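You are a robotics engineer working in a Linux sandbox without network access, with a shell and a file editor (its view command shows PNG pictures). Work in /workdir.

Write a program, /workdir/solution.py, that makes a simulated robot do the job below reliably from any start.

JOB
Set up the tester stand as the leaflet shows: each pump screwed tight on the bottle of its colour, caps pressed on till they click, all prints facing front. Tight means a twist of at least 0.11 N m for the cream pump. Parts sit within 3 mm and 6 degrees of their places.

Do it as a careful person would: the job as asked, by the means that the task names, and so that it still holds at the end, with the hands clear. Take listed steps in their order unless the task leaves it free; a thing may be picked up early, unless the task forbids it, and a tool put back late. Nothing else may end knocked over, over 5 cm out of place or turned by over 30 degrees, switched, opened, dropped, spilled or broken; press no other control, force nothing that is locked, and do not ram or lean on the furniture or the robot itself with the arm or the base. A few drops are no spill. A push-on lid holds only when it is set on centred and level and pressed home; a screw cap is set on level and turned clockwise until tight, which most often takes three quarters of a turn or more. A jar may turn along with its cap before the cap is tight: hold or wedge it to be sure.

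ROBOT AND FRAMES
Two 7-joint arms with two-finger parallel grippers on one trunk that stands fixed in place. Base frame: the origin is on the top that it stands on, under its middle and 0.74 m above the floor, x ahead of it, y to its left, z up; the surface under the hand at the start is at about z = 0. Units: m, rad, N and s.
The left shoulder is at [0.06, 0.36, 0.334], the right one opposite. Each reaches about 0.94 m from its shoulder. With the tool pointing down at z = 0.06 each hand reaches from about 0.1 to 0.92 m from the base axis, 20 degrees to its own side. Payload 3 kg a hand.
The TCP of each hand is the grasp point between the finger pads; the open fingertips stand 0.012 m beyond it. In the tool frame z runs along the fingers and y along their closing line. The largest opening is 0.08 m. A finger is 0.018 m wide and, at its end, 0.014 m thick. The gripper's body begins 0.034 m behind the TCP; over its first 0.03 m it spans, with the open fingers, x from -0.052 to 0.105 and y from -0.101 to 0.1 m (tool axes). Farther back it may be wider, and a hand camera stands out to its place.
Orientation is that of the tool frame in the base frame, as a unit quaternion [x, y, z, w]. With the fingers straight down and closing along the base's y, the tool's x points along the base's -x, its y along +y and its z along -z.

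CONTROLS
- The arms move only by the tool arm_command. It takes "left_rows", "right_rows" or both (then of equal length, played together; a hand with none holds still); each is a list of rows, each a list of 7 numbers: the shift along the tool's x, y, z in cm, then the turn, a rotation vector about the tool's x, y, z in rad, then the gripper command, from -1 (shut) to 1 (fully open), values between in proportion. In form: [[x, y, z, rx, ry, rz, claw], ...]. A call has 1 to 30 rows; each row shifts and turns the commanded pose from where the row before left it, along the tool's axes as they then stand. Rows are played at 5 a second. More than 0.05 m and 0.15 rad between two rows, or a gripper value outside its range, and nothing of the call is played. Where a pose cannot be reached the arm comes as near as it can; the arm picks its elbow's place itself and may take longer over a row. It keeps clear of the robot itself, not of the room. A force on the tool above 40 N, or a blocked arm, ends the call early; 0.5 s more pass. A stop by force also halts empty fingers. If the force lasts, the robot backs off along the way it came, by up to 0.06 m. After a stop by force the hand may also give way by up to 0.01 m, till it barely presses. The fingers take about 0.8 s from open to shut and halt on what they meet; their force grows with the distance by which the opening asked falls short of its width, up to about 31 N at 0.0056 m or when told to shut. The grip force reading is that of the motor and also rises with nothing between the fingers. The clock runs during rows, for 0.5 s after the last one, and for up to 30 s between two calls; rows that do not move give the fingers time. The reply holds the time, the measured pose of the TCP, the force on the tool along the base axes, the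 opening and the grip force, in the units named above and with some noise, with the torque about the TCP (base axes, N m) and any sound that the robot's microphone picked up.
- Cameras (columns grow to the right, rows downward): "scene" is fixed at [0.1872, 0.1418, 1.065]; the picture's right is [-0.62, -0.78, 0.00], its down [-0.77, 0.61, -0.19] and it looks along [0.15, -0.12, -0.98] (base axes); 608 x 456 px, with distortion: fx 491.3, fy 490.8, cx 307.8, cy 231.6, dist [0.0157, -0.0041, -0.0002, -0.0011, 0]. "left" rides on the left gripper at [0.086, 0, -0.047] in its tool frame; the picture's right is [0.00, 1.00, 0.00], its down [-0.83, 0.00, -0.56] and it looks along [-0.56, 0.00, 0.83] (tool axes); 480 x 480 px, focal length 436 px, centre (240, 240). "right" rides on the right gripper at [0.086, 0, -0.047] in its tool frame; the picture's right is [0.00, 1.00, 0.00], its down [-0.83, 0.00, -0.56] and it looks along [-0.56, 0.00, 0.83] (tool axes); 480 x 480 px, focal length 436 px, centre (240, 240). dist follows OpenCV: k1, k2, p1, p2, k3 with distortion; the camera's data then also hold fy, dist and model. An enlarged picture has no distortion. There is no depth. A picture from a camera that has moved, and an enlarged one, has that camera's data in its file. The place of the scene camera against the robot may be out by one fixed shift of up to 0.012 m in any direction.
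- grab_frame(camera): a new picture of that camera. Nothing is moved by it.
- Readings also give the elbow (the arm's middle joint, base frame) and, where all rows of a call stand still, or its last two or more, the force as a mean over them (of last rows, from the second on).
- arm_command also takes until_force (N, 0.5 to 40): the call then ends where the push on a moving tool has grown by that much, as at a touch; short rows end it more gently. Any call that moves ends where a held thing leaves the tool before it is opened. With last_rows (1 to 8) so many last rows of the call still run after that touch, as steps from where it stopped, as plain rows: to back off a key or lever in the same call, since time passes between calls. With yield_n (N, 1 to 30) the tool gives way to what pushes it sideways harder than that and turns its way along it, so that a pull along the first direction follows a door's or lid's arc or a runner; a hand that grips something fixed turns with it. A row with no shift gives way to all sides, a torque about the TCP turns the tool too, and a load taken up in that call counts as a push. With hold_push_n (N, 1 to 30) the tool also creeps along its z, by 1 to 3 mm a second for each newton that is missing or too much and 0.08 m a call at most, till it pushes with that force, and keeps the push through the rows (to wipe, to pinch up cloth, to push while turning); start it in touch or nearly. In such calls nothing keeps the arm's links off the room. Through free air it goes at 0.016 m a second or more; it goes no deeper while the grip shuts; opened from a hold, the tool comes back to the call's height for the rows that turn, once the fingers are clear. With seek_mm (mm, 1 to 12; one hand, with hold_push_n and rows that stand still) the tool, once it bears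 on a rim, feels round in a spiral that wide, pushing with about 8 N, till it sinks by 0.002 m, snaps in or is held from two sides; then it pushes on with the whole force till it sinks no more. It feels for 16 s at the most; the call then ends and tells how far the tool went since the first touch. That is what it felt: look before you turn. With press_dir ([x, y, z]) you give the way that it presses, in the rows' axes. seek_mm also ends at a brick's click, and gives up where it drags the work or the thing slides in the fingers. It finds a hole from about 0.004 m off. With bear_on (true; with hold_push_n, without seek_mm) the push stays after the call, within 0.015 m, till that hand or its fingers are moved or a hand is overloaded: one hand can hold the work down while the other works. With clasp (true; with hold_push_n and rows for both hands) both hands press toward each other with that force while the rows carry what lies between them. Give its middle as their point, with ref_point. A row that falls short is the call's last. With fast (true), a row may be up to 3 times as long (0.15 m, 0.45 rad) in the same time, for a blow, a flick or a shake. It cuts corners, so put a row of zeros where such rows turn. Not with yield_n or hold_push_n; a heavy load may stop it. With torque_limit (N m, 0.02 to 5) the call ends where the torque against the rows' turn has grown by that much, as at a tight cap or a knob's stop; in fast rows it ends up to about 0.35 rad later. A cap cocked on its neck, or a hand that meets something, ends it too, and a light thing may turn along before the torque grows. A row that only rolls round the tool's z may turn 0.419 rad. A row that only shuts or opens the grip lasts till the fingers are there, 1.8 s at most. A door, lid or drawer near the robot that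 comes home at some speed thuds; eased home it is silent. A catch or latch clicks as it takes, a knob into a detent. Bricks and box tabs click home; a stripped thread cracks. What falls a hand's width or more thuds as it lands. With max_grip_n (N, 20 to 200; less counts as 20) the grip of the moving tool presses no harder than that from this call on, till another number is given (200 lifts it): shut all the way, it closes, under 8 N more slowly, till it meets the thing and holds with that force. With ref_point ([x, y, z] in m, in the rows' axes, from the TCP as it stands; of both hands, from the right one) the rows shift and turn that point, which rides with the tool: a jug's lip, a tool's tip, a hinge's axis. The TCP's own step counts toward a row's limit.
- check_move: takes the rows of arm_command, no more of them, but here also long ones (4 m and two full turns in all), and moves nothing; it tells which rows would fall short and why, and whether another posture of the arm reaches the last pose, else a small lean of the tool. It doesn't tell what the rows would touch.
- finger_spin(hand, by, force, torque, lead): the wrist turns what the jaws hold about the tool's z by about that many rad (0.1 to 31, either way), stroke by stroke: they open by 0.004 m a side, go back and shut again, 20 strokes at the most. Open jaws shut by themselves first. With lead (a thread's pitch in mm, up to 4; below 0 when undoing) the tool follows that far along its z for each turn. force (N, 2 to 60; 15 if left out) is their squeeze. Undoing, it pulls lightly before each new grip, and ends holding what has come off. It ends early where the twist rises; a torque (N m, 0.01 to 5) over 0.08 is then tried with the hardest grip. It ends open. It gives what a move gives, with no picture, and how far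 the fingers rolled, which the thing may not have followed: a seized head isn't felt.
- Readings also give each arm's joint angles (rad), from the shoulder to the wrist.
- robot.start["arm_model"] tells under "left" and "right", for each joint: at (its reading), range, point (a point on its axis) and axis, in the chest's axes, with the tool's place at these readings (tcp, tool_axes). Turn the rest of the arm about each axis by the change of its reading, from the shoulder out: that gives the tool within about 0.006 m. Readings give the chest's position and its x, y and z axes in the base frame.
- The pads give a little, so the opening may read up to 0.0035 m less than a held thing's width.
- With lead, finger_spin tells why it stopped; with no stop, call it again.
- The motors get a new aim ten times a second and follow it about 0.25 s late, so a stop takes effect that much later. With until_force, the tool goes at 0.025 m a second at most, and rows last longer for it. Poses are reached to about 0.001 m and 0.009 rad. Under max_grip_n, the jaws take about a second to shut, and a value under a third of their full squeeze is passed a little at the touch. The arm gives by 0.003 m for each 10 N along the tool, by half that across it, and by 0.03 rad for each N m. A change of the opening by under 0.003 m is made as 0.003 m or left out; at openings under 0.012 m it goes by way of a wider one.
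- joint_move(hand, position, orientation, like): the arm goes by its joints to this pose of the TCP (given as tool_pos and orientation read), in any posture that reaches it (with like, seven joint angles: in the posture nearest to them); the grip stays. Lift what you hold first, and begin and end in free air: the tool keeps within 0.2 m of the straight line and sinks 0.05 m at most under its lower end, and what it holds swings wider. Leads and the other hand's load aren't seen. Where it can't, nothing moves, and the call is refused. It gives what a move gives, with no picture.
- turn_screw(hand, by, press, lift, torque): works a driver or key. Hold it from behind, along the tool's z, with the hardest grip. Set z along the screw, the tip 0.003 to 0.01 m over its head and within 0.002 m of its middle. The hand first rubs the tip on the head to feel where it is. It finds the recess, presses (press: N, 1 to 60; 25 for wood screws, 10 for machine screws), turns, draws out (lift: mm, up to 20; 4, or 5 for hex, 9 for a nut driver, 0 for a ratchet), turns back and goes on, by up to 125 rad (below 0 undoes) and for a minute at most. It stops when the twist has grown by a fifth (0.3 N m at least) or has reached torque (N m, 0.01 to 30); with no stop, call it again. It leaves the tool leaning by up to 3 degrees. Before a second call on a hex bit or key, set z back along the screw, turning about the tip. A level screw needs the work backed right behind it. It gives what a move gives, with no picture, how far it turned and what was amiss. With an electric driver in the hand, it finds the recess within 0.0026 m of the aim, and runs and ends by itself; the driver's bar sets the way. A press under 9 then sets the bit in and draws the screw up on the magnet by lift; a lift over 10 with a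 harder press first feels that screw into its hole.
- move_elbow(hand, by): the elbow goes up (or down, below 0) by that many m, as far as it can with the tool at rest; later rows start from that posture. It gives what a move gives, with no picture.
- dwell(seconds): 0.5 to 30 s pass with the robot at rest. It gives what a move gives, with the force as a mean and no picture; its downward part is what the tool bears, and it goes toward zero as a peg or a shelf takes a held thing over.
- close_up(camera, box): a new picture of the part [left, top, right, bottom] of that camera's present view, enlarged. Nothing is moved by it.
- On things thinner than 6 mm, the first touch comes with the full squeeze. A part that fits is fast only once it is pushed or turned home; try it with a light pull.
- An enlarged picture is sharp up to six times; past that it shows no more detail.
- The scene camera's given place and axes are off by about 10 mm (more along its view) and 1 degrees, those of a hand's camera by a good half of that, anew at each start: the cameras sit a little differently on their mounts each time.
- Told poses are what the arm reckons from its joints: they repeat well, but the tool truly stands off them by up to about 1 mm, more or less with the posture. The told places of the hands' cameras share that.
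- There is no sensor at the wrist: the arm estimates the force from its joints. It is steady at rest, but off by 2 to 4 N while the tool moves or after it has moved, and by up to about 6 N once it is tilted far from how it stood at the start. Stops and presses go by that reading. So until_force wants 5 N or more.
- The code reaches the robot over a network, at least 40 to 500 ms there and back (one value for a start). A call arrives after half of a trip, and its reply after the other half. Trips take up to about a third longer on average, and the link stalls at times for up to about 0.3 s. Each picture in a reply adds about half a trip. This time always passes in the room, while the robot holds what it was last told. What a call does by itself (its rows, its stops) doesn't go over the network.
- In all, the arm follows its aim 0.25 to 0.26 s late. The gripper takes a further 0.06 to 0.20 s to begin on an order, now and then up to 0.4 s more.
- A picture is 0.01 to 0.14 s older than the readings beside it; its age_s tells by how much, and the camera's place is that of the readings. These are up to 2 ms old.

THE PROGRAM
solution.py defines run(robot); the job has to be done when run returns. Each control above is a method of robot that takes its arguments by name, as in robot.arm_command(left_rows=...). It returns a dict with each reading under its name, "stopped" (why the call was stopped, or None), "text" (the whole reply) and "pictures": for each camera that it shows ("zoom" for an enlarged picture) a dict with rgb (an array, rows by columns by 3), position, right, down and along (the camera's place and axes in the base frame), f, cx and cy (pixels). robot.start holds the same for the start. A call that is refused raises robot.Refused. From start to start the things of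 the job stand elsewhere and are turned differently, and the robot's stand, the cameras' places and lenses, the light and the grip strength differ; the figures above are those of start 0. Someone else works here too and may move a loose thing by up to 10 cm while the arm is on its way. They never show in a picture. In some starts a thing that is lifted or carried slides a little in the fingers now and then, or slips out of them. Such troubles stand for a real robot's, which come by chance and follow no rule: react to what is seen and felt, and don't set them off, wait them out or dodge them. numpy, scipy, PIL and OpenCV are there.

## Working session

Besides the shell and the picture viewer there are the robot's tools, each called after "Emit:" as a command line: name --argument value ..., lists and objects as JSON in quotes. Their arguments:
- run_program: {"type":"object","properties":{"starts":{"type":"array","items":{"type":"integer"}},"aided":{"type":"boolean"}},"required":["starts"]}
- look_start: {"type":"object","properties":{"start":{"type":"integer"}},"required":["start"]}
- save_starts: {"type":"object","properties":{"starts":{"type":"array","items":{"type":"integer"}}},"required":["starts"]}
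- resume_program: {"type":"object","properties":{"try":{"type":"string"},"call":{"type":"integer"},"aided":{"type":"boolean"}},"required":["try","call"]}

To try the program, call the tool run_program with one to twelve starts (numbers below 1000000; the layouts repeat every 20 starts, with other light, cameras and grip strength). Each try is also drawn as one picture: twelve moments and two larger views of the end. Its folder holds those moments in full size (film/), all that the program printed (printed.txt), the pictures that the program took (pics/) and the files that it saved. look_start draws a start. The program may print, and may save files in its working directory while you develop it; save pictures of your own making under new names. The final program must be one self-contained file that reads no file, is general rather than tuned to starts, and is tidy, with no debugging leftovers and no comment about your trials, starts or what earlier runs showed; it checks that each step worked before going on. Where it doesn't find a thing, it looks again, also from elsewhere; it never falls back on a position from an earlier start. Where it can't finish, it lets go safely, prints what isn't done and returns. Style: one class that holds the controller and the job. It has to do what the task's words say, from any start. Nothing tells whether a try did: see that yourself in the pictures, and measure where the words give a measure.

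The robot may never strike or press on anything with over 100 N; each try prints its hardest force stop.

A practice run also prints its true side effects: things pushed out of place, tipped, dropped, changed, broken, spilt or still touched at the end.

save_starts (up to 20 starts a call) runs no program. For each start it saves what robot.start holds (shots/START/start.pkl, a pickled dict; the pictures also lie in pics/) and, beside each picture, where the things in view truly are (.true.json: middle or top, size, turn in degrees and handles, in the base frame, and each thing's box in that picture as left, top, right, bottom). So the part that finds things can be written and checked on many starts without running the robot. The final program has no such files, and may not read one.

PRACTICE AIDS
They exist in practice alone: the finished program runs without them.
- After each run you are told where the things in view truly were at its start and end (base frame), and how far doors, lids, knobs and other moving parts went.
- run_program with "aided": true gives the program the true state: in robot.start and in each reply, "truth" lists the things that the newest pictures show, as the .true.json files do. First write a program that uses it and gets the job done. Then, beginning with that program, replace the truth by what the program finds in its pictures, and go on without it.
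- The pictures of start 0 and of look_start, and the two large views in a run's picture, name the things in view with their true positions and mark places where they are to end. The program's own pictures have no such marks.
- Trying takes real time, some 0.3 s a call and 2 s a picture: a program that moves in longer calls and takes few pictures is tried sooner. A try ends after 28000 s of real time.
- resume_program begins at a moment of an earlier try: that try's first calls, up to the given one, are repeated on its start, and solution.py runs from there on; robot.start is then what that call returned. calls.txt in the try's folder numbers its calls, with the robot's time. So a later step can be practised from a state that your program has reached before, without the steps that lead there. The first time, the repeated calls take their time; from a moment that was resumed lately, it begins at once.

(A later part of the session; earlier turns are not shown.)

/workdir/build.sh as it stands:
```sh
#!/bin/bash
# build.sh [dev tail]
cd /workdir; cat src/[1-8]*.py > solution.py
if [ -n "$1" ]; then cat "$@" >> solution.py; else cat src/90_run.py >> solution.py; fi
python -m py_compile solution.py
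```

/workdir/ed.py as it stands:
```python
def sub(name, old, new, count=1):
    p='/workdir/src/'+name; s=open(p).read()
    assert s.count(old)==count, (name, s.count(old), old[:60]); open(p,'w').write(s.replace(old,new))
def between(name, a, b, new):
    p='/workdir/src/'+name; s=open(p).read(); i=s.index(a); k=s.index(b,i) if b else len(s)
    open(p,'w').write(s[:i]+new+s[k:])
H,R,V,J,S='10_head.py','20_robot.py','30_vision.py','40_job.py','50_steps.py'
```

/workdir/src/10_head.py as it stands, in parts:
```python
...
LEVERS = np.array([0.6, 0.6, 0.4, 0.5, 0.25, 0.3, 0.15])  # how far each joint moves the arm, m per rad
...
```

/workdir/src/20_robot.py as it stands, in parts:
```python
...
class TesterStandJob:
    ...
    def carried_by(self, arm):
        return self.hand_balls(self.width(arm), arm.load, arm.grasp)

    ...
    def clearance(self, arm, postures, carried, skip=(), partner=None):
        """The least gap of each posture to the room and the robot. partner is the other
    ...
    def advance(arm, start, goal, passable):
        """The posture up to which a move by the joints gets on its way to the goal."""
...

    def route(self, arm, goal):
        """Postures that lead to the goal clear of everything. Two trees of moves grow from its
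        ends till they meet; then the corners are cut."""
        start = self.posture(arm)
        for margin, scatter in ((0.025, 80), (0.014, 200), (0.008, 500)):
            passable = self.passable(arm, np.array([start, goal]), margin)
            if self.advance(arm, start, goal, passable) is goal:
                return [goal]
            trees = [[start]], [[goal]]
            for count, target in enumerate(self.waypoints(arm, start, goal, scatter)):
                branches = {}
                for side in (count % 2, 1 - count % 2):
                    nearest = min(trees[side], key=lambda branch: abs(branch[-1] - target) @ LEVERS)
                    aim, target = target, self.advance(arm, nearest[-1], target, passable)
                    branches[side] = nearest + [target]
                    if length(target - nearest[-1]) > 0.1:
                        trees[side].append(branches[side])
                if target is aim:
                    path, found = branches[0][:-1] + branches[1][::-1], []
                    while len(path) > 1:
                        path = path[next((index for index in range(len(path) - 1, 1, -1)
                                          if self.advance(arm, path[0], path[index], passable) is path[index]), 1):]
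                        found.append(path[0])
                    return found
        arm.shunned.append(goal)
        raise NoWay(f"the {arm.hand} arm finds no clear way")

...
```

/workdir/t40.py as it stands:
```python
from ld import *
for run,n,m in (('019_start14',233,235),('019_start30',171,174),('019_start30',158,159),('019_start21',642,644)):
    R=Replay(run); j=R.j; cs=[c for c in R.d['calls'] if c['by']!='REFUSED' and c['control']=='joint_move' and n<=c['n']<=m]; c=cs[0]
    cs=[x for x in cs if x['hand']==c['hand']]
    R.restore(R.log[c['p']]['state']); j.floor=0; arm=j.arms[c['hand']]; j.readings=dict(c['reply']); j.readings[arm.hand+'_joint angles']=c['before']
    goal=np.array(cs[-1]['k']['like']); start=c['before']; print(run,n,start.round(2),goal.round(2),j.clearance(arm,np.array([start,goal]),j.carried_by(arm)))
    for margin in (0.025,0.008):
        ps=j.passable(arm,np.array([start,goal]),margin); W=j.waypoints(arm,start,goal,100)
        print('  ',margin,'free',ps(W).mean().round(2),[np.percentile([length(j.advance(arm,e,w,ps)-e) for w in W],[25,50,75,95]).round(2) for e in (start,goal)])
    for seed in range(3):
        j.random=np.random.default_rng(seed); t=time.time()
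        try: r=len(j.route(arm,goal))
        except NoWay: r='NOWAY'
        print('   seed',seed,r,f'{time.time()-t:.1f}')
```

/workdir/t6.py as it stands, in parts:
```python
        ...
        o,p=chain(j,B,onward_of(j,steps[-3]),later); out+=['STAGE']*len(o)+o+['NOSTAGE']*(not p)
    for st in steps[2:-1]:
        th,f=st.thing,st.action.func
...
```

```bash
cd /workdir && cat src/50_steps.py src/90_run.py; cat dev.py r_full.py
```

```text
    # The steps of the leaflet

    @staticmethod
    def first_rest(thing):
        """Where a part comes to rest in its seat, before it is screwed or pressed home."""
        return thing.seat @ shift(z=HANDLING[thing.kind].rests_at)

    @staticmethod
    def in_place(thing):
        off = inverse(thing.seat) @ thing.pose
        return (length(off[:2, 3]) < 0.004 and -0.003 < off[2, 3] < HANDLING[thing.kind].rests_at + 0.003
                and tilt_of(off) < 1.8 * DEGREE and (thing.shape.round or abs(yaw_of(off)) < 5 * DEGREE))

    def check_seat(self, thing, views, seat):
        """Sees that a part that was let go stands upright where it should."""
        thing.pose = seat
        if thing.kind == "card":
            seen = self.refit(self.stand, views) @ inverse(self.stand.pose)
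            pose = self.refined(thing, views, seen @ seat)
        else:
            seen, pose = np.eye(4), self.refit(thing, views, (0.002, 0.002, 1e-6, 1e-6, 1e-6, 0.03))
        thing.pose = inverse(seen) @ pose
        if self.snugness(thing, views, pose, EDGE_ERROR) < 0.62 or self.credit(thing, views, pose) < 0.3:
            self.lose(thing)
        if thing.pose is None or not self.in_place(thing):
            thing.stage = 0
            raise Setback(f"the {thing.name} does not sit in its place")
        thing.pose = seat

    def install(self, thing, base, entry=np.eye(4)):
        """Brings a part to its seat on a base, which it enters in the pose entry."""
        arm = next((arm for arm in self.arms.values() if arm.load is thing), None)
        if not arm:
            self.inspect(thing)
            if self.in_place(thing):
                return
            arm = self.fetch(thing, partial(self.way_in, thing, thing.seat @ entry, base))
        views = self.let_go(arm, self.set_in(arm, thing.seat @ entry, base))
        self.check_seat(thing, views, self.first_rest(thing))

    def plan_press(self, cap):
        """The arm, the tool's pose and the way that put the shut fingers' lowest edge on a cap."""
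        for lean in (0, 15, 30, 45):
            plans = []
            for arm, pitch in product(self.arms.values(), {lean, -lean}):
                touch = (shift(z=cap.shape.boxes[0, 1, 2]) @ pointing(0, pitch * DEGREE)
                         @ shift(-0.007 * np.sign(pitch), 0, -tip_depth(0)))
                way = self.access(arm, cap, cap.pose, touch, -self.grip_width(cap, touch) / 2)
                if way:
                    plans.append((way.cost + 1.5 * (arm is not self.active), arm, cap.pose @ way.turn @ touch, way))
            if plans:
                return min(plans, key=lambda plan: plan[0])[1:]
        raise NoWay("no hand can press the cap")

    def press_home(self, cap):
        """Presses a cap down with shut fingers, a little at a time, till it clicks."""
        if not self.clicked:
            arm, touch, way = self.plan_press(cap)
            self.take_turn(arm, way.posture)
            self.set_fingers(arm, 0.0)
            self.glide(arm, shift(z=0.015) @ touch)
            self.settle(arm, shift(z=0.015) @ touch)
            self.glide(arm, shift(z=0.002) @ touch, 0.005, touch=8)
            for _ in range(22):
                if self.clicked or self.readings[f"{arm.hand}_contact_force"][2] > 35:
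                    break
                self.play(arm, [np.append(-0.001 * touch[2, :3], np.zeros(3))])
            self.glide(arm, shift(z=way.top) @ touch)
        if not self.clicked:
            self.lose(cap)
            raise Setback("a cap did not click")
        cap.pose = cap.seat

    def plan_strokes(self, pump):
        """The arm, its posture over a pump, and the arc through which the hand can turn there."""
        grip, step = pump.seat @ shift(z=HANDLING["pump"].grips[0][1] * MM), 10 * DEGREE
        bottle, hand = self.things[f"{pump.colour} bottle"], self.hand_balls(ROUND_COLLAR)
        poses = np.array([shift(*grip[:3, 3]) @ pointing(-index * step) for index in range(36)])
        gaps = np.min([self.hand_gaps(shift(z=z) @ poses, hand, [pump, bottle]) for z in (0, 0.03, 0.06)], 0)
        plans = []
        for arm, first in product(self.arms.values(), range(0, 36, 2)):
            free = np.cumprod(np.roll(gaps, -first) > 0.004).sum()
            arc, sense = min(STROKE, (free - 2) * step), -np.sign(arm.base[1])

            def lack(postures):
                end = postures[:, 6] + sense * arc
                return 20 * np.maximum(np.maximum(arm.limits[6, 0] - end, end - arm.limits[6, 1]) + 0.45, 0)

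            line = [shift(z=z) @ poses[first] for z in (0.08, 0.04, 0)]
            found = arc > 0.3 and self.best_posture(arm, line, hand, [], self.parking(self.other(arm)), lack)
            if found:
                plans.append((found[0] + 8 / arc + 0.6 * (arm is not self.active), arm, found[1], line[-1], arc))
        if not plans:
            raise NoWay(f"no hand can turn the {pump.name}")
        return min(plans, key=lambda plan: plan[0])[1:]

    def tighten(self, pump):
        """Screws a pump down stroke by stroke, till the twist rises."""
        arm, posture, lowest, arc = self.plan_strokes(pump)
        self.take_turn(arm, posture)
        self.set_fingers(arm, ROUND_COLLAR)
        lowest[:2, 3] = self.refit(pump, [self.snapshot(arm.hand)])[:2, 3]
        above, lead = pump.pose[2, 3] - pump.seat[2, 3], PITCH_OF_THREAD * MM / (2 * np.pi)
        if self.glide(arm, shift(z=above) @ lowest, 0.005, touch=7):
            self.lose(pump)
            raise Setback(f"the fingers met something on their way to the {pump.name}")
        for _ in range(int(24 / arc)):
            self.settle(arm, shift(z=max(above, arc * lead)) @ lowest)
            reply = self.call("finger_spin", hand=arm.hand, by=arc, force=20, torque=TWIST, lead=PITCH_OF_THREAD)
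            above = max(above - reply["fingers rolled"] * lead, 0)
            pump.pose = pump.seat @ shift(z=above)
            tight = "torque" in (reply["stopped"] or "")
            self.set_fingers(arm, ROUND_COLLAR)
            if tight:
                break
            back = turn_of(inverse(self.tool(arm)) @ lowest)[2]
            self.play(arm, [np.array([0, 0, 0, 0, 0, back / 7])] * 7)
        self.check_seat(pump, self.let_go(arm, Record(opening=ROUND_COLLAR, top=0.08, rise=UP)), pump.seat)
        if not tight:
            raise Setback(f"the {pump.name} does not come tight")

    def prepare(self, stand):
        """Finds the stand, calibrates the hands' cameras on it and surveys the table."""
        self.find_stand()
        arms = sorted(self.arms.values(), key=lambda arm: -length(arm.base - stand.pose[:3, 3]))
        self.survey([view for arm in arms for view in self.calibrate(arm)])
        self.floor = 0.0

    def free_block(self, stand):
        """Moves the price block now if the filled stand would leave no way to fetch it."""
        block = self.things["block"]
        onward = partial(self.way_in, block, block.seat @ BLOCK_LEAN, stand)
        later = {name: thing.seat for name, thing in self.things.items() if thing.kind in ("bottle", "pump", "cap")}
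        for _ in range(4):
            self.inspect(block)
            with self.imagining(later):
                if self.certainty(block) > 0.2 and upright(block.pose) and self.plan(block, onward):
                    return
            try:
                self.relocate(block, onward, later)
            except NoWay:
                return

    def review(self):
        """Looks at the finished stand from the front; names the parts that do not look right."""
        views = self.look_at(self.stand.pose[:3, 3] + 0.08 * UP, 0.4, leans=(55, 45), thing=self.stand,
                             headings=yaw_of(self.stand.pose) + np.array((90, 70, 110, 50, 130)) * DEGREE)
        return [f"the {thing.name} as the leaflet shows it" for thing in self.things.values() for view in views
                if thing.kind in MARKS and (self.snugness(thing, views, thing.seat, MM) < 0.4
                                            or self.mark_shows(thing, view, thing.seat) < -0.35)]

    def steps(self):
        """The leaflet's steps: what each achieves, for which thing, the stage that the thing
        has then reached, and how."""
        things = self.things

        def step(aim, name, stage, action, *details):
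            return Record(aim=aim, thing=things[name], stage=stage, tries=0,
                          action=partial(action, things[name], *details))

        steps = [step("a survey of the table", "stand", 1, self.prepare),
                 step("a clear way to the price block", "stand", 2, self.free_block)]
        steps += [step(f"the {colour} bottle in its socket", f"{colour} bottle", 1, self.install, self.stand)
                  for colour in COLOURS]
        for colour in COLOURS:
            pump = f"{colour} pump"
            steps += [step(f"the {pump} on its bottle", pump, 1, self.install, things[f"{colour} bottle"]),
                      step(f"the {pump} screwed tight", pump, 2, self.tighten)]
        for number, colour in enumerate(COLOURS, 1):
            steps += [step(f"a cap on the {colour} pump", f"cap {number}", 1, self.install, things[f"{colour} pump"]),
                      step(f"the {colour} pump's cap pressed home", f"cap {number}", 2, self.press_home)]
        return steps + [step("the price block in its slot", "block", 1, self.install, self.stand, BLOCK_LEAN),
                        step("the card in its slot", "card", 1, self.install, self.stand)]

    # Keeping going

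    def back_out(self):
        """Takes each hand back up the way it came; an empty one opens a little first."""
        for arm in self.arms.values():
            if arm.above is not None and length((arm.above - self.tool(arm))[:3, 3]) > 0.01:
                if not arm.load:
                    self.set_fingers(arm, max(arm.opening, self.width(arm) + 0.008))
                self.glide(arm, arm.above, 0.012)

    def put_back(self, keep=None):
        """Returns what the hands hold to where it was taken, but for the thing to keep."""
        for arm in self.arms.values():
            if arm.load and arm.load is not keep:
                self.set_down(arm, arm.origin)

    def attempt(self, step):
        """Tries a step once. A part that has failed to go in is taken afresh every other time."""
        step.tries += 1
        try:
            self.put_back(step.thing if step.tries % 2 == 0 else None)
            step.action()
            step.thing.stage = step.stage
        except (Setback, self.robot.Refused) as setback:
            print(f"Setback: {setback}.")
            with suppress(Setback, self.robot.Refused):
                self.back_out()

    def withdraw(self):
        """Frees the hands and takes them away from the work."""
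        with suppress(Setback, self.robot.Refused):
            self.put_back()
        for arm in self.arms.values():
            with suppress(Setback, self.robot.Refused):
                if arm.load:
                    self.glide(arm, shift(z=-self.tool(arm)[2, 3]) @ self.tool(arm), 0.005, touch=6)
                    self.let_go(arm, Record(opening=self.width(arm) + 0.016, top=HIGH, rise=UP))
                if self.stand.stage:
                    self.travel(arm, self.parking(arm))

    def work(self):
        """Does the job, and tells what is left undone."""
        steps = self.steps()
        while (undone := [step for step in steps if step.thing.stage < step.stage]) and undone[0].tries < TRIES:
            self.attempt(undone[0])
        faults = [step.aim for step in undone]
        with suppress(Setback, self.robot.Refused):
            faults = faults or self.review()
        self.withdraw()
        return faults


def run(robot):
    undone = TesterStandJob(robot).work()
    print(f"Not done: {'; '.join(undone)}." if undone else "The tester stand is set up.")


import pickle, time, traceback, sys
np.set_printoptions(precision=4, suppress=True, linewidth=170)
TRUE_NAME = {"bottle": "hand cream bottle", "pump": "cream pump", "cap": "dust cap", "block": "price block",
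             "card": "poster card", "rack": "pump rack", "rest": "card rest"}
TRUE_MID = {"bottle": .0475, "pump": -.01, "cap": .0145, "block": .013, "card": .09, "rack": .037, "rest": .016}
class Dev(TesterStandJob):
    def __init__(self, robot):
        super().__init__(robot); self.log = []; self.calls = []; self.n = 0; self.truth = []; self.t0 = time.time(); self.cpu = time.process_time()
    def say(self, *a):
        print(f"[{self.n} {self.readings['time']:.0f}s]", *a); self.note(*a)
    def note(self, *a):
        print(f"[{self.n} {self.readings['time']:.0f}s p{len(self.log)}]", *a, file=open("notes.txt", "a"))
    def back_out(self):
        self.note("SETBACK", sys.exc_info()[1]); super().back_out()
    def call(self, control, **k):
        try:
            return super().call(control, **k)
        except self.robot.Refused as e:
            self.calls.append(dict(n=self.n, control=control, hand=k.get("hand"), by="REFUSED", k=k, before=self.posture(self.arms[k.get("hand", "left")]), p=len(self.log), state=self.state(), reply={a: b for a, b in self.readings.items() if a not in ("pictures", "truth", "text", "arm_model")}))
            self.note("REFUSED", control, str(e)[:200]); raise
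    def heard_reply(self, control, k, reply):
        self.n += 1; self.reply = reply
        hand = k.get("hand") or next((h for h in HANDS if f"{h}_rows" in k), None)
        if hand and "time" in reply:
            by = "<".join(f.name for f in traceback.extract_stack()[::-1] if f.name not in ("heard_reply", "f", "call", "play"))[:45]
            self.calls.append(dict(n=self.n, control=control, hand=hand, by=by, k=k, before=self.posture(self.arms[hand]), p=len(self.log), reply={a: b for a, b in reply.items() if a not in ("pictures", "truth", "text")}))
            print(self.n, f"{reply['time']:.0f}s p{len(self.log)}", hand[0], control[:5], by, reply[f"{hand}_tool_pos"], "F", reply[f"{hand}_contact_force"], "w", reply[f"{hand}_gripper_width"], (reply["stopped"] or "")[:90], reply.get("heard") or "", file=open("moves.txt", "a"))
        if reply.get("stopped") and not ("until_force" in k and "as much as was asked" in reply["stopped"]):
            (self.note if control == "finger_spin" or "seek_mm" in k else self.say)("STOP", control, reply["stopped"][:130])
        if "seek_mm" in k: self.note("SEEK", reply["stopped"], {a: b for a, b in reply.items() if not a.startswith(("left", "right", "chest")) and a not in ("pictures", "truth", "text", "stopped")})
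        if reply.get("heard"): (self.note if reply["heard"] == "snap" else self.say)("heard", reply["heard"])
        if control == "grab_frame": self.truth = reply.get("truth") or []
    def snapshot(self, camera):
        v = super().snapshot(camera); pic = self.reply["pictures"][camera]
        self.log.append(dict(n=self.n, cam=camera, by=sys._getframe(1).f_code.co_name + "<" + sys._getframe(2).f_code.co_name,
            pic={**pic, "rgb": cv2.imencode(".png", np.asarray(pic["rgb"]))[1].tobytes()}, truth=self.truth,
            readings={k: x for k, x in self.readings.items() if k not in ("pictures", "text", "truth", "arm_model")}, state=self.state()))
        v.truth = self.truth
        return v
    def measure_load(self, arm, base):
        firm = arm.firm_grasp; th = arm.load
        seen = super().measure_load(arm, base); d = inverse(firm) @ arm.grasp
        self.note("   load", len(self.log) - 1, th.name, "SLID" if firm is not arm.firm_grasp else "", (d[:3, 3] / MM).round(1), (turn_of(d) / DEGREE).round(1), self.err(th), "base", ((seen - base.pose)[:2, 3] / MM).round(1))
        return seen
    def attempt(self, step):
        super().attempt(step); th = step.thing
        if th.stage >= step.stage: self.note("done", step.aim, self.active and self.active.hand, self.err(th), [t.name for t in self.missing()] or "")
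    def locate(self, thing, views):
        ok = super().locate(thing, views)
        if thing.last_seen is not None: self.note("   locate", thing.name, ok and (f"up {thing.pose[2, :3].round(2)} merit {self.merit(thing, views, thing.pose):.2f}", self.err(thing)))
        return ok
    def take(self, thing, arm, grasp, way):
        self.note("   take", thing.name, arm.hand, "up", thing.pose[2, :3].round(2), "grasp", (grasp[:3, 3] / MM).round(), grasp[:3, 2].round(2), f"cost {way.cost:.1f} top {way.top:.3f} votes", thing.votes.round(1))
        super().take(thing, arm, grasp, way)
    def set_down(self, arm, way):
        self.say("   set_down", arm.load.name, way.spot[:3, 3], way.spot[2, :3].round(2)); super().set_down(arm, way)
    def state(self):
        return dict(mount=dict(self.mount), table=dict(self.table_colour),
                    things={k: (t.pose, t.stage, None if t.votes is None else t.votes.copy(), t.last_seen) for k, t in self.things.items()},
                    arms={h: (a.load and a.load.name, a.grasp, a.opening) for h, a in self.arms.items()})
    def err(self, thing, truth=None):
        c = [t for t in (self.truth if truth is None else truth) if t["name"] == TRUE_NAME.get(thing.kind)]
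        if not c or thing.pose is None: return ""
        mid = (thing.pose @ shift(z=TRUE_MID[thing.kind]))[:3, 3]
        t = min(c, key=lambda t: length(mid - t["centre"]))
        dy = (yaw_of(thing.pose) / DEGREE - t["yaw"] + 180) % 360 - 180
        return f"err {np.round((mid - t['centre']) / MM, 1)}" + (f" yaw {dy:.1f}" if thing.kind in ("bottle", "block", "card", "rack", "rest") else "") + f" tilt {tilt_of(thing.pose) / DEGREE:.1f}/{t['tilt']}"
    def save(self):
        pickle.dump(dict(log=self.log, calls=self.calls, end=self.state(), start={k: v for k, v in self.robot.start.items() if k != "pictures"} | {"pictures": {"scene": {"position": self.robot.start["pictures"]["scene"]["position"]}}}), open("log.pkl", "wb"))
        self.say(f"real {time.time() - self.t0:.0f}s cpu {time.process_time() - self.cpu:.0f}s pictures {len(self.log)}")
class Spy:
    def __init__(self, robot): self.r = robot; self.start = robot.start; self.Refused = robot.Refused; self.job = None
    def __getattr__(self, name):
        def f(**k):
            reply = getattr(self.r, name)(**k); self.job.heard_reply(name, k, reply); return reply
        return f
def make(robot, cls=Dev):
    spy = Spy(robot); spy.job = cls(spy); return spy.job
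def run(robot):
    j = make(robot)
    try:
        j.say("LEFT", j.work())
    except Exception:
        traceback.print_exc(file=sys.stdout)
    finally:
        j.save()
```

```bash
cd /workdir && ./build.sh dev.py r_full.py && cat ld.py | head -40 && OMP_NUM_THREADS=1 timeout 560 python t40.py
```

```text
import pickle,time,lg,glob,json,sys
exec(''.join(open(f).read() for f in sorted(glob.glob('src/[1-8]*.py'))))
np.set_printoptions(precision=4,suppress=True,linewidth=170)
class Fake:
    class Refused(Exception): pass
    def __init__(s,start): s.start=start
    def grab_frame(s,camera): return {'pictures':{camera:s.start['pictures'][camera]}}
def job(s): return TesterStandJob(Fake(pickle.load(open(f'shots/{s}/start.pkl','rb'))))
def show(j,v,things=None,sc=1,poses=None):
    im=cv2.resize(np.clip(v.raw,0,255).astype(np.uint8),None,fx=sc,fy=sc,interpolation=cv2.INTER_CUBIC)
    for k,th in enumerate(things or j.things.values()):
        pose=th.pose if poses is None else poses[k]
        if pose is None or not th.colour: continue
        for P,col in((j.outline(v,th,pose)[0],(255,0,0)),(j.inner_lines(v,th,pose)[0],(0,80,255))):
            for u in (j.project(v,P)[0]+.5)*sc-.5: cv2.circle(im,(int(u[0]*16),int(u[1]*16)),12,col,-1,cv2.LINE_AA,4)
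    return im
exec(open('dev.py').read())
class Replay:
    """R=Replay('011_start0'); v=R.view(i) restores the job's state at picture i"""
    def __init__(s,run):
        s.d=pickle.load(open(f'runs/{run}/log.pkl','rb')); s.log=s.d['log']; s.fake=Fake(s.d['start']); s.j=Dev(s.fake); s.j.readings=s.log[0]['readings']
    def restore(s,st):
        j=s.j; j.mount=dict(st['mount']); j.table_colour=dict(st['table'])
        for k,(p,pl,fr,*ls) in st['things'].items():
            if k in j.things: t=j.things[k]; t.pose,t.stage,t.last_seen=p,int(pl),(ls or [None])[0]; t.votes=fr.copy() if isinstance(fr,np.ndarray) else np.array([fr or 0.,0,-10,-10][:len(t.shape.twins)])
        if j.stand.pose is not None: j.furnish()
        for h,(l,g,o) in st['arms'].items(): a=j.arms[h]; a.load,a.grasp,a.opening=j.things[l] if l else None,g,o; a.firm_grasp=g
    def view(s,i,restore=True):
        e=s.log[i]; j=s.j
        if restore: s.restore(e['state'])
        j.readings=e['readings']; j.truth=e['truth']
        pic={**e['pic'],'rgb':cv2.imdecode(np.frombuffer(e['pic']['rgb'],np.uint8),1)}
        s.fake.grab_frame=lambda camera:{'pictures':{camera:pic}}
        v=TesterStandJob.snapshot(j,e['cam']); v.truth=e['truth']; return v
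    def index(s): return ' '.join(f"{i}:{e['n']}{e['cam'][0]}:{e['by']}" for i,e in enumerate(s.log))
019_start14 233 [ 1.46 -0.49 -0.44  2.62  2.62 -0.47 -2.68] [-1.6  -0.55  0.    2.4   0.    1.29  0.  ] [0.0013 0.06  ]
   0.025 free 0.74 [array([0.  , 0.  , 0.07, 0.19]), array([1.44, 1.93, 2.63, 3.42])]
   0.008 free 0.69 [array([0.08, 0.16, 0.27, 2.98]), array([1.61, 2.02, 2.74, 3.91])]
   seed 0 NOWAY 7.9
   seed 1 NOWAY 8.0
   seed 2 NOWAY 8.0
019_start30 171 [-1.   -0.29  0.69  2.98 -2.07 -0.26 -1.22] [ 0.43 -0.3   0.48  2.57 -0.1   0.68 -2.17] [0.0033 0.06  ]
   0.025 free 0.38 [array([0.  , 0.  , 0.04, 0.07]), array([0.76, 1.11, 1.47, 2.11])]
   0.008 free 0.42 [array([0.04, 0.07, 0.13, 0.19]), array([0.8 , 1.11, 1.61, 2.09])]
   seed 0 NOWAY 9.3
   seed 1 NOWAY 9.2
   seed 2 4 5.4
019_start30 158 [ 0.81 -0.91 -0.95  2.92 -0.83  1.06 -2.43] [-0.83 -0.22  0.59  2.9  -2.38 -0.22 -0.85] [0.0196 0.0121]
   0.025 free 0.78 [array([1.6 , 2.23, 2.62, 3.32]), array([0.  , 0.  , 0.  , 0.04])]
   0.008 free 0.8 [array([1.83, 2.2 , 2.64, 3.48]), array([0.04, 0.08, 0.12, 0.29])]
   seed 0 2 4.1
   seed 1 NOWAY 7.4
   seed 2 2 6.1
019_start21 642 [-0.18  0.08 -0.4   2.49  0.06  0.58  1.76] [ 1.58 -0.11 -0.65  2.76 -1.17  0.3  -0.26] [0.06   0.0575]
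   0.025 free 0.7 [array([0.56, 1.37, 2.05, 3.22]), array([0.24, 0.35, 0.78, 3.3 ])]
   0.008 free 0.79 [array([1.05, 1.67, 2.31, 3.14]), array([0.36, 0.58, 2.72, 3.62])]
   seed 0 3 0.3
   seed 1 3 0.3
   seed 2 3 0.3
```

```bash
cd /workdir && python - <<'E'
from ed import *
sub(R,'''    def route(self, arm, goal):
''','''    def way_out(self, arm, end, passable):
        """Branches of short moves that lead from a route's end toward more room."""
        branches = [[end]]
        for _ in range(6):
            tip = branches[-1][-1]
            near = np.clip(tip + self.random.normal(0, 0.04 / LEVERS, (40, 7)), *(arm.limits + [0.12, -0.12]).T)
            gaps = self.clearance(arm, np.vstack([tip, near]), self.carried_by(arm))
            best = near[gaps[1:].argmax()]
            if gaps[0] < min(0.04, gaps.max()) and self.advance(arm, tip, best, passable) is best:
                branches.append(branches[-1] + [best])
            if gaps[0] > 0.04:
                break
        return branches

    def route(self, arm, goal):
''')
sub(R,"trees = [[start]], [[goal]]","trees = [self.way_out(arm, end, passable) for end in (start, goal)]")
E
./build.sh dev.py r_full.py;  OMP_NUM_THREADS=1 timeout 560 python t40.py | grep -v free
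```

```text
019_start14 233 [ 1.46 -0.49 -0.44  2.62  2.62 -0.47 -2.68] [-1.6  -0.55  0.    2.4   0.    1.29  0.  ] [0.0013 0.06  ]
   seed 0 2 0.2
   seed 1 2 1.1
   seed 2 2 0.5
019_start30 171 [-1.   -0.29  0.69  2.98 -2.07 -0.26 -1.22] [ 0.43 -0.3   0.48  2.57 -0.1   0.68 -2.17] [0.0033 0.06  ]
   seed 0 4 0.3
   seed 1 3 1.8
   seed 2 4 0.6
019_start30 158 [ 0.81 -0.91 -0.95  2.92 -0.83  1.06 -2.43] [-0.83 -0.22  0.59  2.9  -2.38 -0.22 -0.85] [0.0196 0.0121]
   seed 0 3 0.4
   seed 1 3 0.2
   seed 2 4 0.2
019_start21 642 [-0.18  0.08 -0.4   2.49  0.06  0.58  1.76] [ 1.58 -0.11 -0.65  2.76 -1.17  0.3  -0.26] [0.06   0.0575]
   seed 0 3 0.3
   seed 1 3 0.3
   seed 2 3 0.3
```

```bash
cd /workdir && ls runs | tail -12 && (OMP_NUM_THREADS=1 timeout 560 python t38.py $(ls runs | grep ^019_start | grep -v png) > o1.txt 2>&1 & OMP_NUM_THREADS=1 timeout 560 python t6.py 0 1 2 3 4 5 6 7 8 9 10 11 12 13 14 15 16 17 18 19 > o2.txt 2>&1; wait); cat o1.txt o2.txt
```

```text
018_start27
018_start32
018_start34
018_start37
019_start14
019_start21
019_start29
019_start30
019_start31
019_start33
019_start36
019_start39
14 220 l None was 2.0 now 1 zmax 0.28 len 5.2 1.4s [0.05 0.74 0.41] [0.29 0.1  0.28]
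21 177 r pink bottle was 3.0 now 3 zmax 0.37 len 3.8 2.0s [0.22 0.17 0.13] [ 0.36 -0.2   0.21]
21 255 l None was 4.0 now 4 zmax 0.79 len 8.8 2.2s [ 0.37 -0.02  0.35] [0.06 0.52 0.55]
21 260 r None was 4.0 now 4 zmax 0.48 len 4.6 0.3s [ 0.36 -0.12  0.24] [ 0.36 -0.11  0.19]
21 405 l None was 4.0 now 4 zmax 0.52 len 7.3 2.4s [0.06 0.52 0.55] [ 0.36 -0.28  0.19]
21 661 r None was 2.0 now 2 zmax 0.55 len 4.8 1.2s [ 0.3  -0.16  0.16] [0.56 0.   0.39]
21 680 l None was 2.0 now 3 zmax 0.81 len 7.0 2.7s [0.06 0.52 0.55] [ 0.56 -0.09  0.34]
29 34 r None was 2.0 now 4 zmax 0.50 len 5.8 0.4s [0.27 0.09 0.35] [ 0.05 -0.74  0.41]
29 39 l None was 3.0 now 4 zmax 0.63 len 3.9 0.2s [0.04 0.22 0.35] [-0.13  0.08  0.35]
29 43 l None was 5.0 now 5 zmax 0.92 len 7.6 0.5s [-0.13  0.09  0.35] [ 0.12 -0.11  0.35]
29 125 r None was 3.0 now 4 zmax 0.53 len 7.5 4.2s [ 0.26 -0.04  0.21] [-0.15  0.14  0.19]
29 129 r None was 4.0 now 4 zmax 0.52 len 8.2 4.5s [-0.15  0.14  0.19] [ 0.05 -0.74  0.41]
29 146 l pink bottle was 4.0 now 4 zmax 0.70 len 4.4 2.3s [-0.11  0.14  0.21] [ 0.32 -0.1   0.21]
29 531 r block was 2.5 now 4 zmax 0.26 len 4.4 0.3s [ 0.51 -0.59  0.16] [ 0.25 -0.11  0.16]
30 171 l orange bottle was 3.5 now 2 zmax 0.27 len 3.1 1.7s [0.31 0.36 0.13] [0.36 0.01 0.21]
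31 511 l block was 4.0 now 4 zmax 0.48 len 8.8 0.5s [0.12 0.61 0.1 ] [0.3  0.16 0.16]
33 57 l None was 3.0 now 3 zmax 0.93 len 6.3 1.6s [ 0.34 -0.24  0.28] [0.06 0.52 0.55]
33 77 l None was 3.0 now 4 zmax 0.79 len 5.1 0.3s [0.06 0.52 0.55] [0.14 0.16 0.35]
33 81 l None was 3.0 now 4 zmax 1.24 len 6.8 0.4s [0.13 0.16 0.35] [0.06 0.52 0.55]
33 95 l None was 3.0 now 4 zmax 1.04 len 6.5 1.1s [0.06 0.52 0.55] [ 0.16 -0.1   0.21]
36 444 r None was 2.0 now 5 zmax 0.28 len 7.4 0.5s [ 0.2  -0.32  0.07] [ 0.2  -0.32  0.07]
36 504 r None was 3.0 now 4 zmax 0.55 len 5.9 0.5s [ 0.06 -0.52  0.55] [0.09 0.16 0.1 ]
128
Traceback (most recent call last):
  File "/workdir/t6.py", line 46, in <module>
    o,p=chain(j,B,onward_of(j,steps[-3]),later); out+=['STAGE']*len(o)+o+['NOSTAGE']*(not p)
                  ~~~~~~~~~^^^^^^^^^^^^^
  File "/workdir/t6.py", line 40, in onward_of
    th,base,*e=step.action.args; return partial(j.way_in,th,th.seat@(e[0] if e else np.eye(4)),base)
    ^^^^^^^^^^
ValueError: not enough values to unpack (expected at least 2, got 1)
```

```bash
cd /workdir && sed -i 's/steps\[-3\]/steps[-2]/; s/steps\[2:-1\]/steps[2:]/' t6.py && (OMP_NUM_THREADS=1 timeout 560 python t6.py 0 1 2 3 4 5 6 7 8 9 > o1.txt 2>&1 & OMP_NUM_THREADS=1 timeout 560 python t6.py 10 11 12 13 14 15 16 17 18 19 > o2.txt 2>&1; wait); cat o1.txt o2.txt
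```

```text
0 64s bot:l0°1+1 bot:l0°1+1 bot:r15°2+2 pum:r0°0+1 pum:r0°1+0 pum:r0°0+1 cap:l0°2+1 cap:l0°2+1 cap:l15°1+1 blo:r0°1+3 car:l0°1+0x-55
1 114s STAGE r[0.0.1.]c4+1 bot:l0°1+1 bot:l0°1+1 ? pum:r45°6+1 r2.3 pum:r15°1+1 pum:r20°3+1 cap:r0°3+1 cap:r0°2+1 cap:r0°3+2 blo:r0°1+5 car:r0°0+0x0
2 45s bot:l15°3+2 bot:l0°1+2 bot:l0°2+2 pum:r0°1+1 pum:r0°0+1 pum:r0°1+0 cap:r0°2+1 cap:l0°3+1 cap:l0°2+1 blo:r0°1+3 car:l0°1+0x0
3 65s STAGE l[0.0.1.]c2+1 bot:l0°2+4 bot:l15°2+1 bot:l15°1+1 pum:r0°1+1 pum:r0°1+1 pum:r0°1+1 cap:r0°2+1 cap:r0°2+1 cap:r0°3+1 blo:r0°2+3 car:l0°1+1x-55
4 47s bot:l15°3+1 bot:r15°3+1 bot:l0°1+1 pum:r0°0+1 pum:r0°1+1 pum:r0°0+1 cap:r0°1+1 cap:r0°1+1 cap:r0°1+0 blo:r0°1+5 car:r0°1+0x0
5 83s bot:r0°1+1 bot:r0°1+1 bot:r0°1+1 pum:r0°2+0 pum:r0°1+1 pum:r0°1+1 cap:l15°2+1 cap:l15°4+1 cap:r0°5+1 blo:r0°1+5 car:r0°1+1x-80
6 47s bot:r0°1+1 bot:l15°2+2 bot:r0°1+1 pum:r0°1+1 pum:r0°0+0 pum:r0°1+1 cap:l0°2+1 cap:l0°2+1 cap:l0°2+1 ? car:l15°4+1x80
7 70s STAGE r[0.0.1.]c6+1 bot:r0°1+1 bot:r0°1+2 ? pum:r0°0+1 pum:r0°0+1 pum:r0°0+1 cap:r0°2+1 cap:r0°2+1 cap:r0°1+0 blo:r0°0+4 car:r0°1+0x-30
10 107s STAGE l[0.0.1.]c7+1 bot:l15°5+2 bot:l30°3+1 bot:r0°1+2 pum:l35°4+1 r2.3 pum:l0°1+1 pum:l15°2+1 cap:l0°2+1 cap:l0°2+1 cap:l0°2+1 blo:l0°1+5 car:l0°1+1x0
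11 53s STAGE l[0.0.1.]c4+1 bot:l30°1+1 bot:l0°1+2 bot:l15°2+1 pum:r0°1+1 pum:r0°2+1 pum:r0°2+0 cap:r0°2+1 ? ? blo:l0°1+5 car:l0°0+0x0
12 72s bot:r0°1+1 bot:r0°1+1 bot:l0°2+1 pum:r0°0+0 pum:r0°1+1 pum:r0°0+1 cap:l15°2+1 cap:l15°3+1 cap:r15°1+0 blo:l0°1+3 car:l0°1+0x0
13 51s bot:l0°1+1 bot:l15°8+1 bot:l0°2+1 pum:r0°0+1 pum:r0°0+1 pum:r0°0+1 cap:r0°2+1 cap:r0°1+1 cap:r0°1+0 blo:l0°1+3 car:r0°1+0x0
14 62s bot:r0°2+1 bot:r0°1+1 ? pum:r0°1+0 pum:r25°4+1 pum:r15°1+1 cap:l0°2+1 cap:l0°2+0 cap:l0°3+0 blo:l0°2+3 car:l0°1+0x-80
15 76s bot:l0°2+1 bot:r0°1+1 bot:l0°1+2 pum:r0°1+1 pum:r0°1+1 pum:r0°1+3 cap:r0°5+1 cap:r15°3+1 cap:r15°2+1 blo:l0°1+3 car:r0°1+0x0
16 59s bot:r0°1+1 bot:r0°1+1 bot:r0°1+1 pum:r0°0+0 pum:r20°3+1 pum:r0°3+1 cap:r15°6+1 cap:r0°2+1 cap:r0°3+1 blo:r0°2+5 car:r0°1+0x0
```

```bash
cd /workdir && (OMP_NUM_THREADS=1 timeout 560 python t6.py 8 9 17 > o1.txt 2>&1 & OMP_NUM_THREADS=1 timeout 560 python t6.py 18 19 > o2.txt 2>&1; wait); cat o1.txt o2.txt; ./build.sh dev.py r_full.py; cp -r src src_020
```

```text
8 49s bot:l0°1+1 bot:r0°1+2 bot:r0°1+1 pum:r0°0+1 pum:r0°0+1 pum:r0°0+1 cap:r0°2+1 cap:r0°2+1 cap:r0°1+0 blo:l0°2+3 car:l0°1+1x0
9 93s STAGE r[0.0.1.]c6+0 bot:r0°2+1 bot:l30°3+1 bot:l0°2+1 pum:r0°0+1 pum:r0°0+1 pum:r0°0+1 cap:l0°2+1 cap:r0°2+1 cap:r0°1+1 blo:r0°0+4 car:r0°2+1x0
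17 85s bot:l0°1+1 ? ? pum:r0°2+0 pum:r0°1+1 pum:r0°1+1 cap:l15°1+1 cap:l15°4+0 cap:r15°2+0 blo:r0°1+5 car:r0°3+0x30
18 70s STAGE l[0.0.1.]c3+1 bot:l0°1+1 bot:l0°1+1 bot:l0°1+1 pum:r15°1+0 pum:r0°2+1 pum:r15°1+1 cap:r0°4+1 cap:r0°3+1 cap:r15°2+1 blo:l0°2+2 ?
19 66s bot:l45°5+1 bot:l0°3+1 bot:l0°1+1 pum:r0°1+0 pum:r0°1+0 pum:r0°1+1 cap:l15°1+1 cap:l0°2+0 cap:l0°2+0 blo:r0°2+4 car:r0°1+1x0
```

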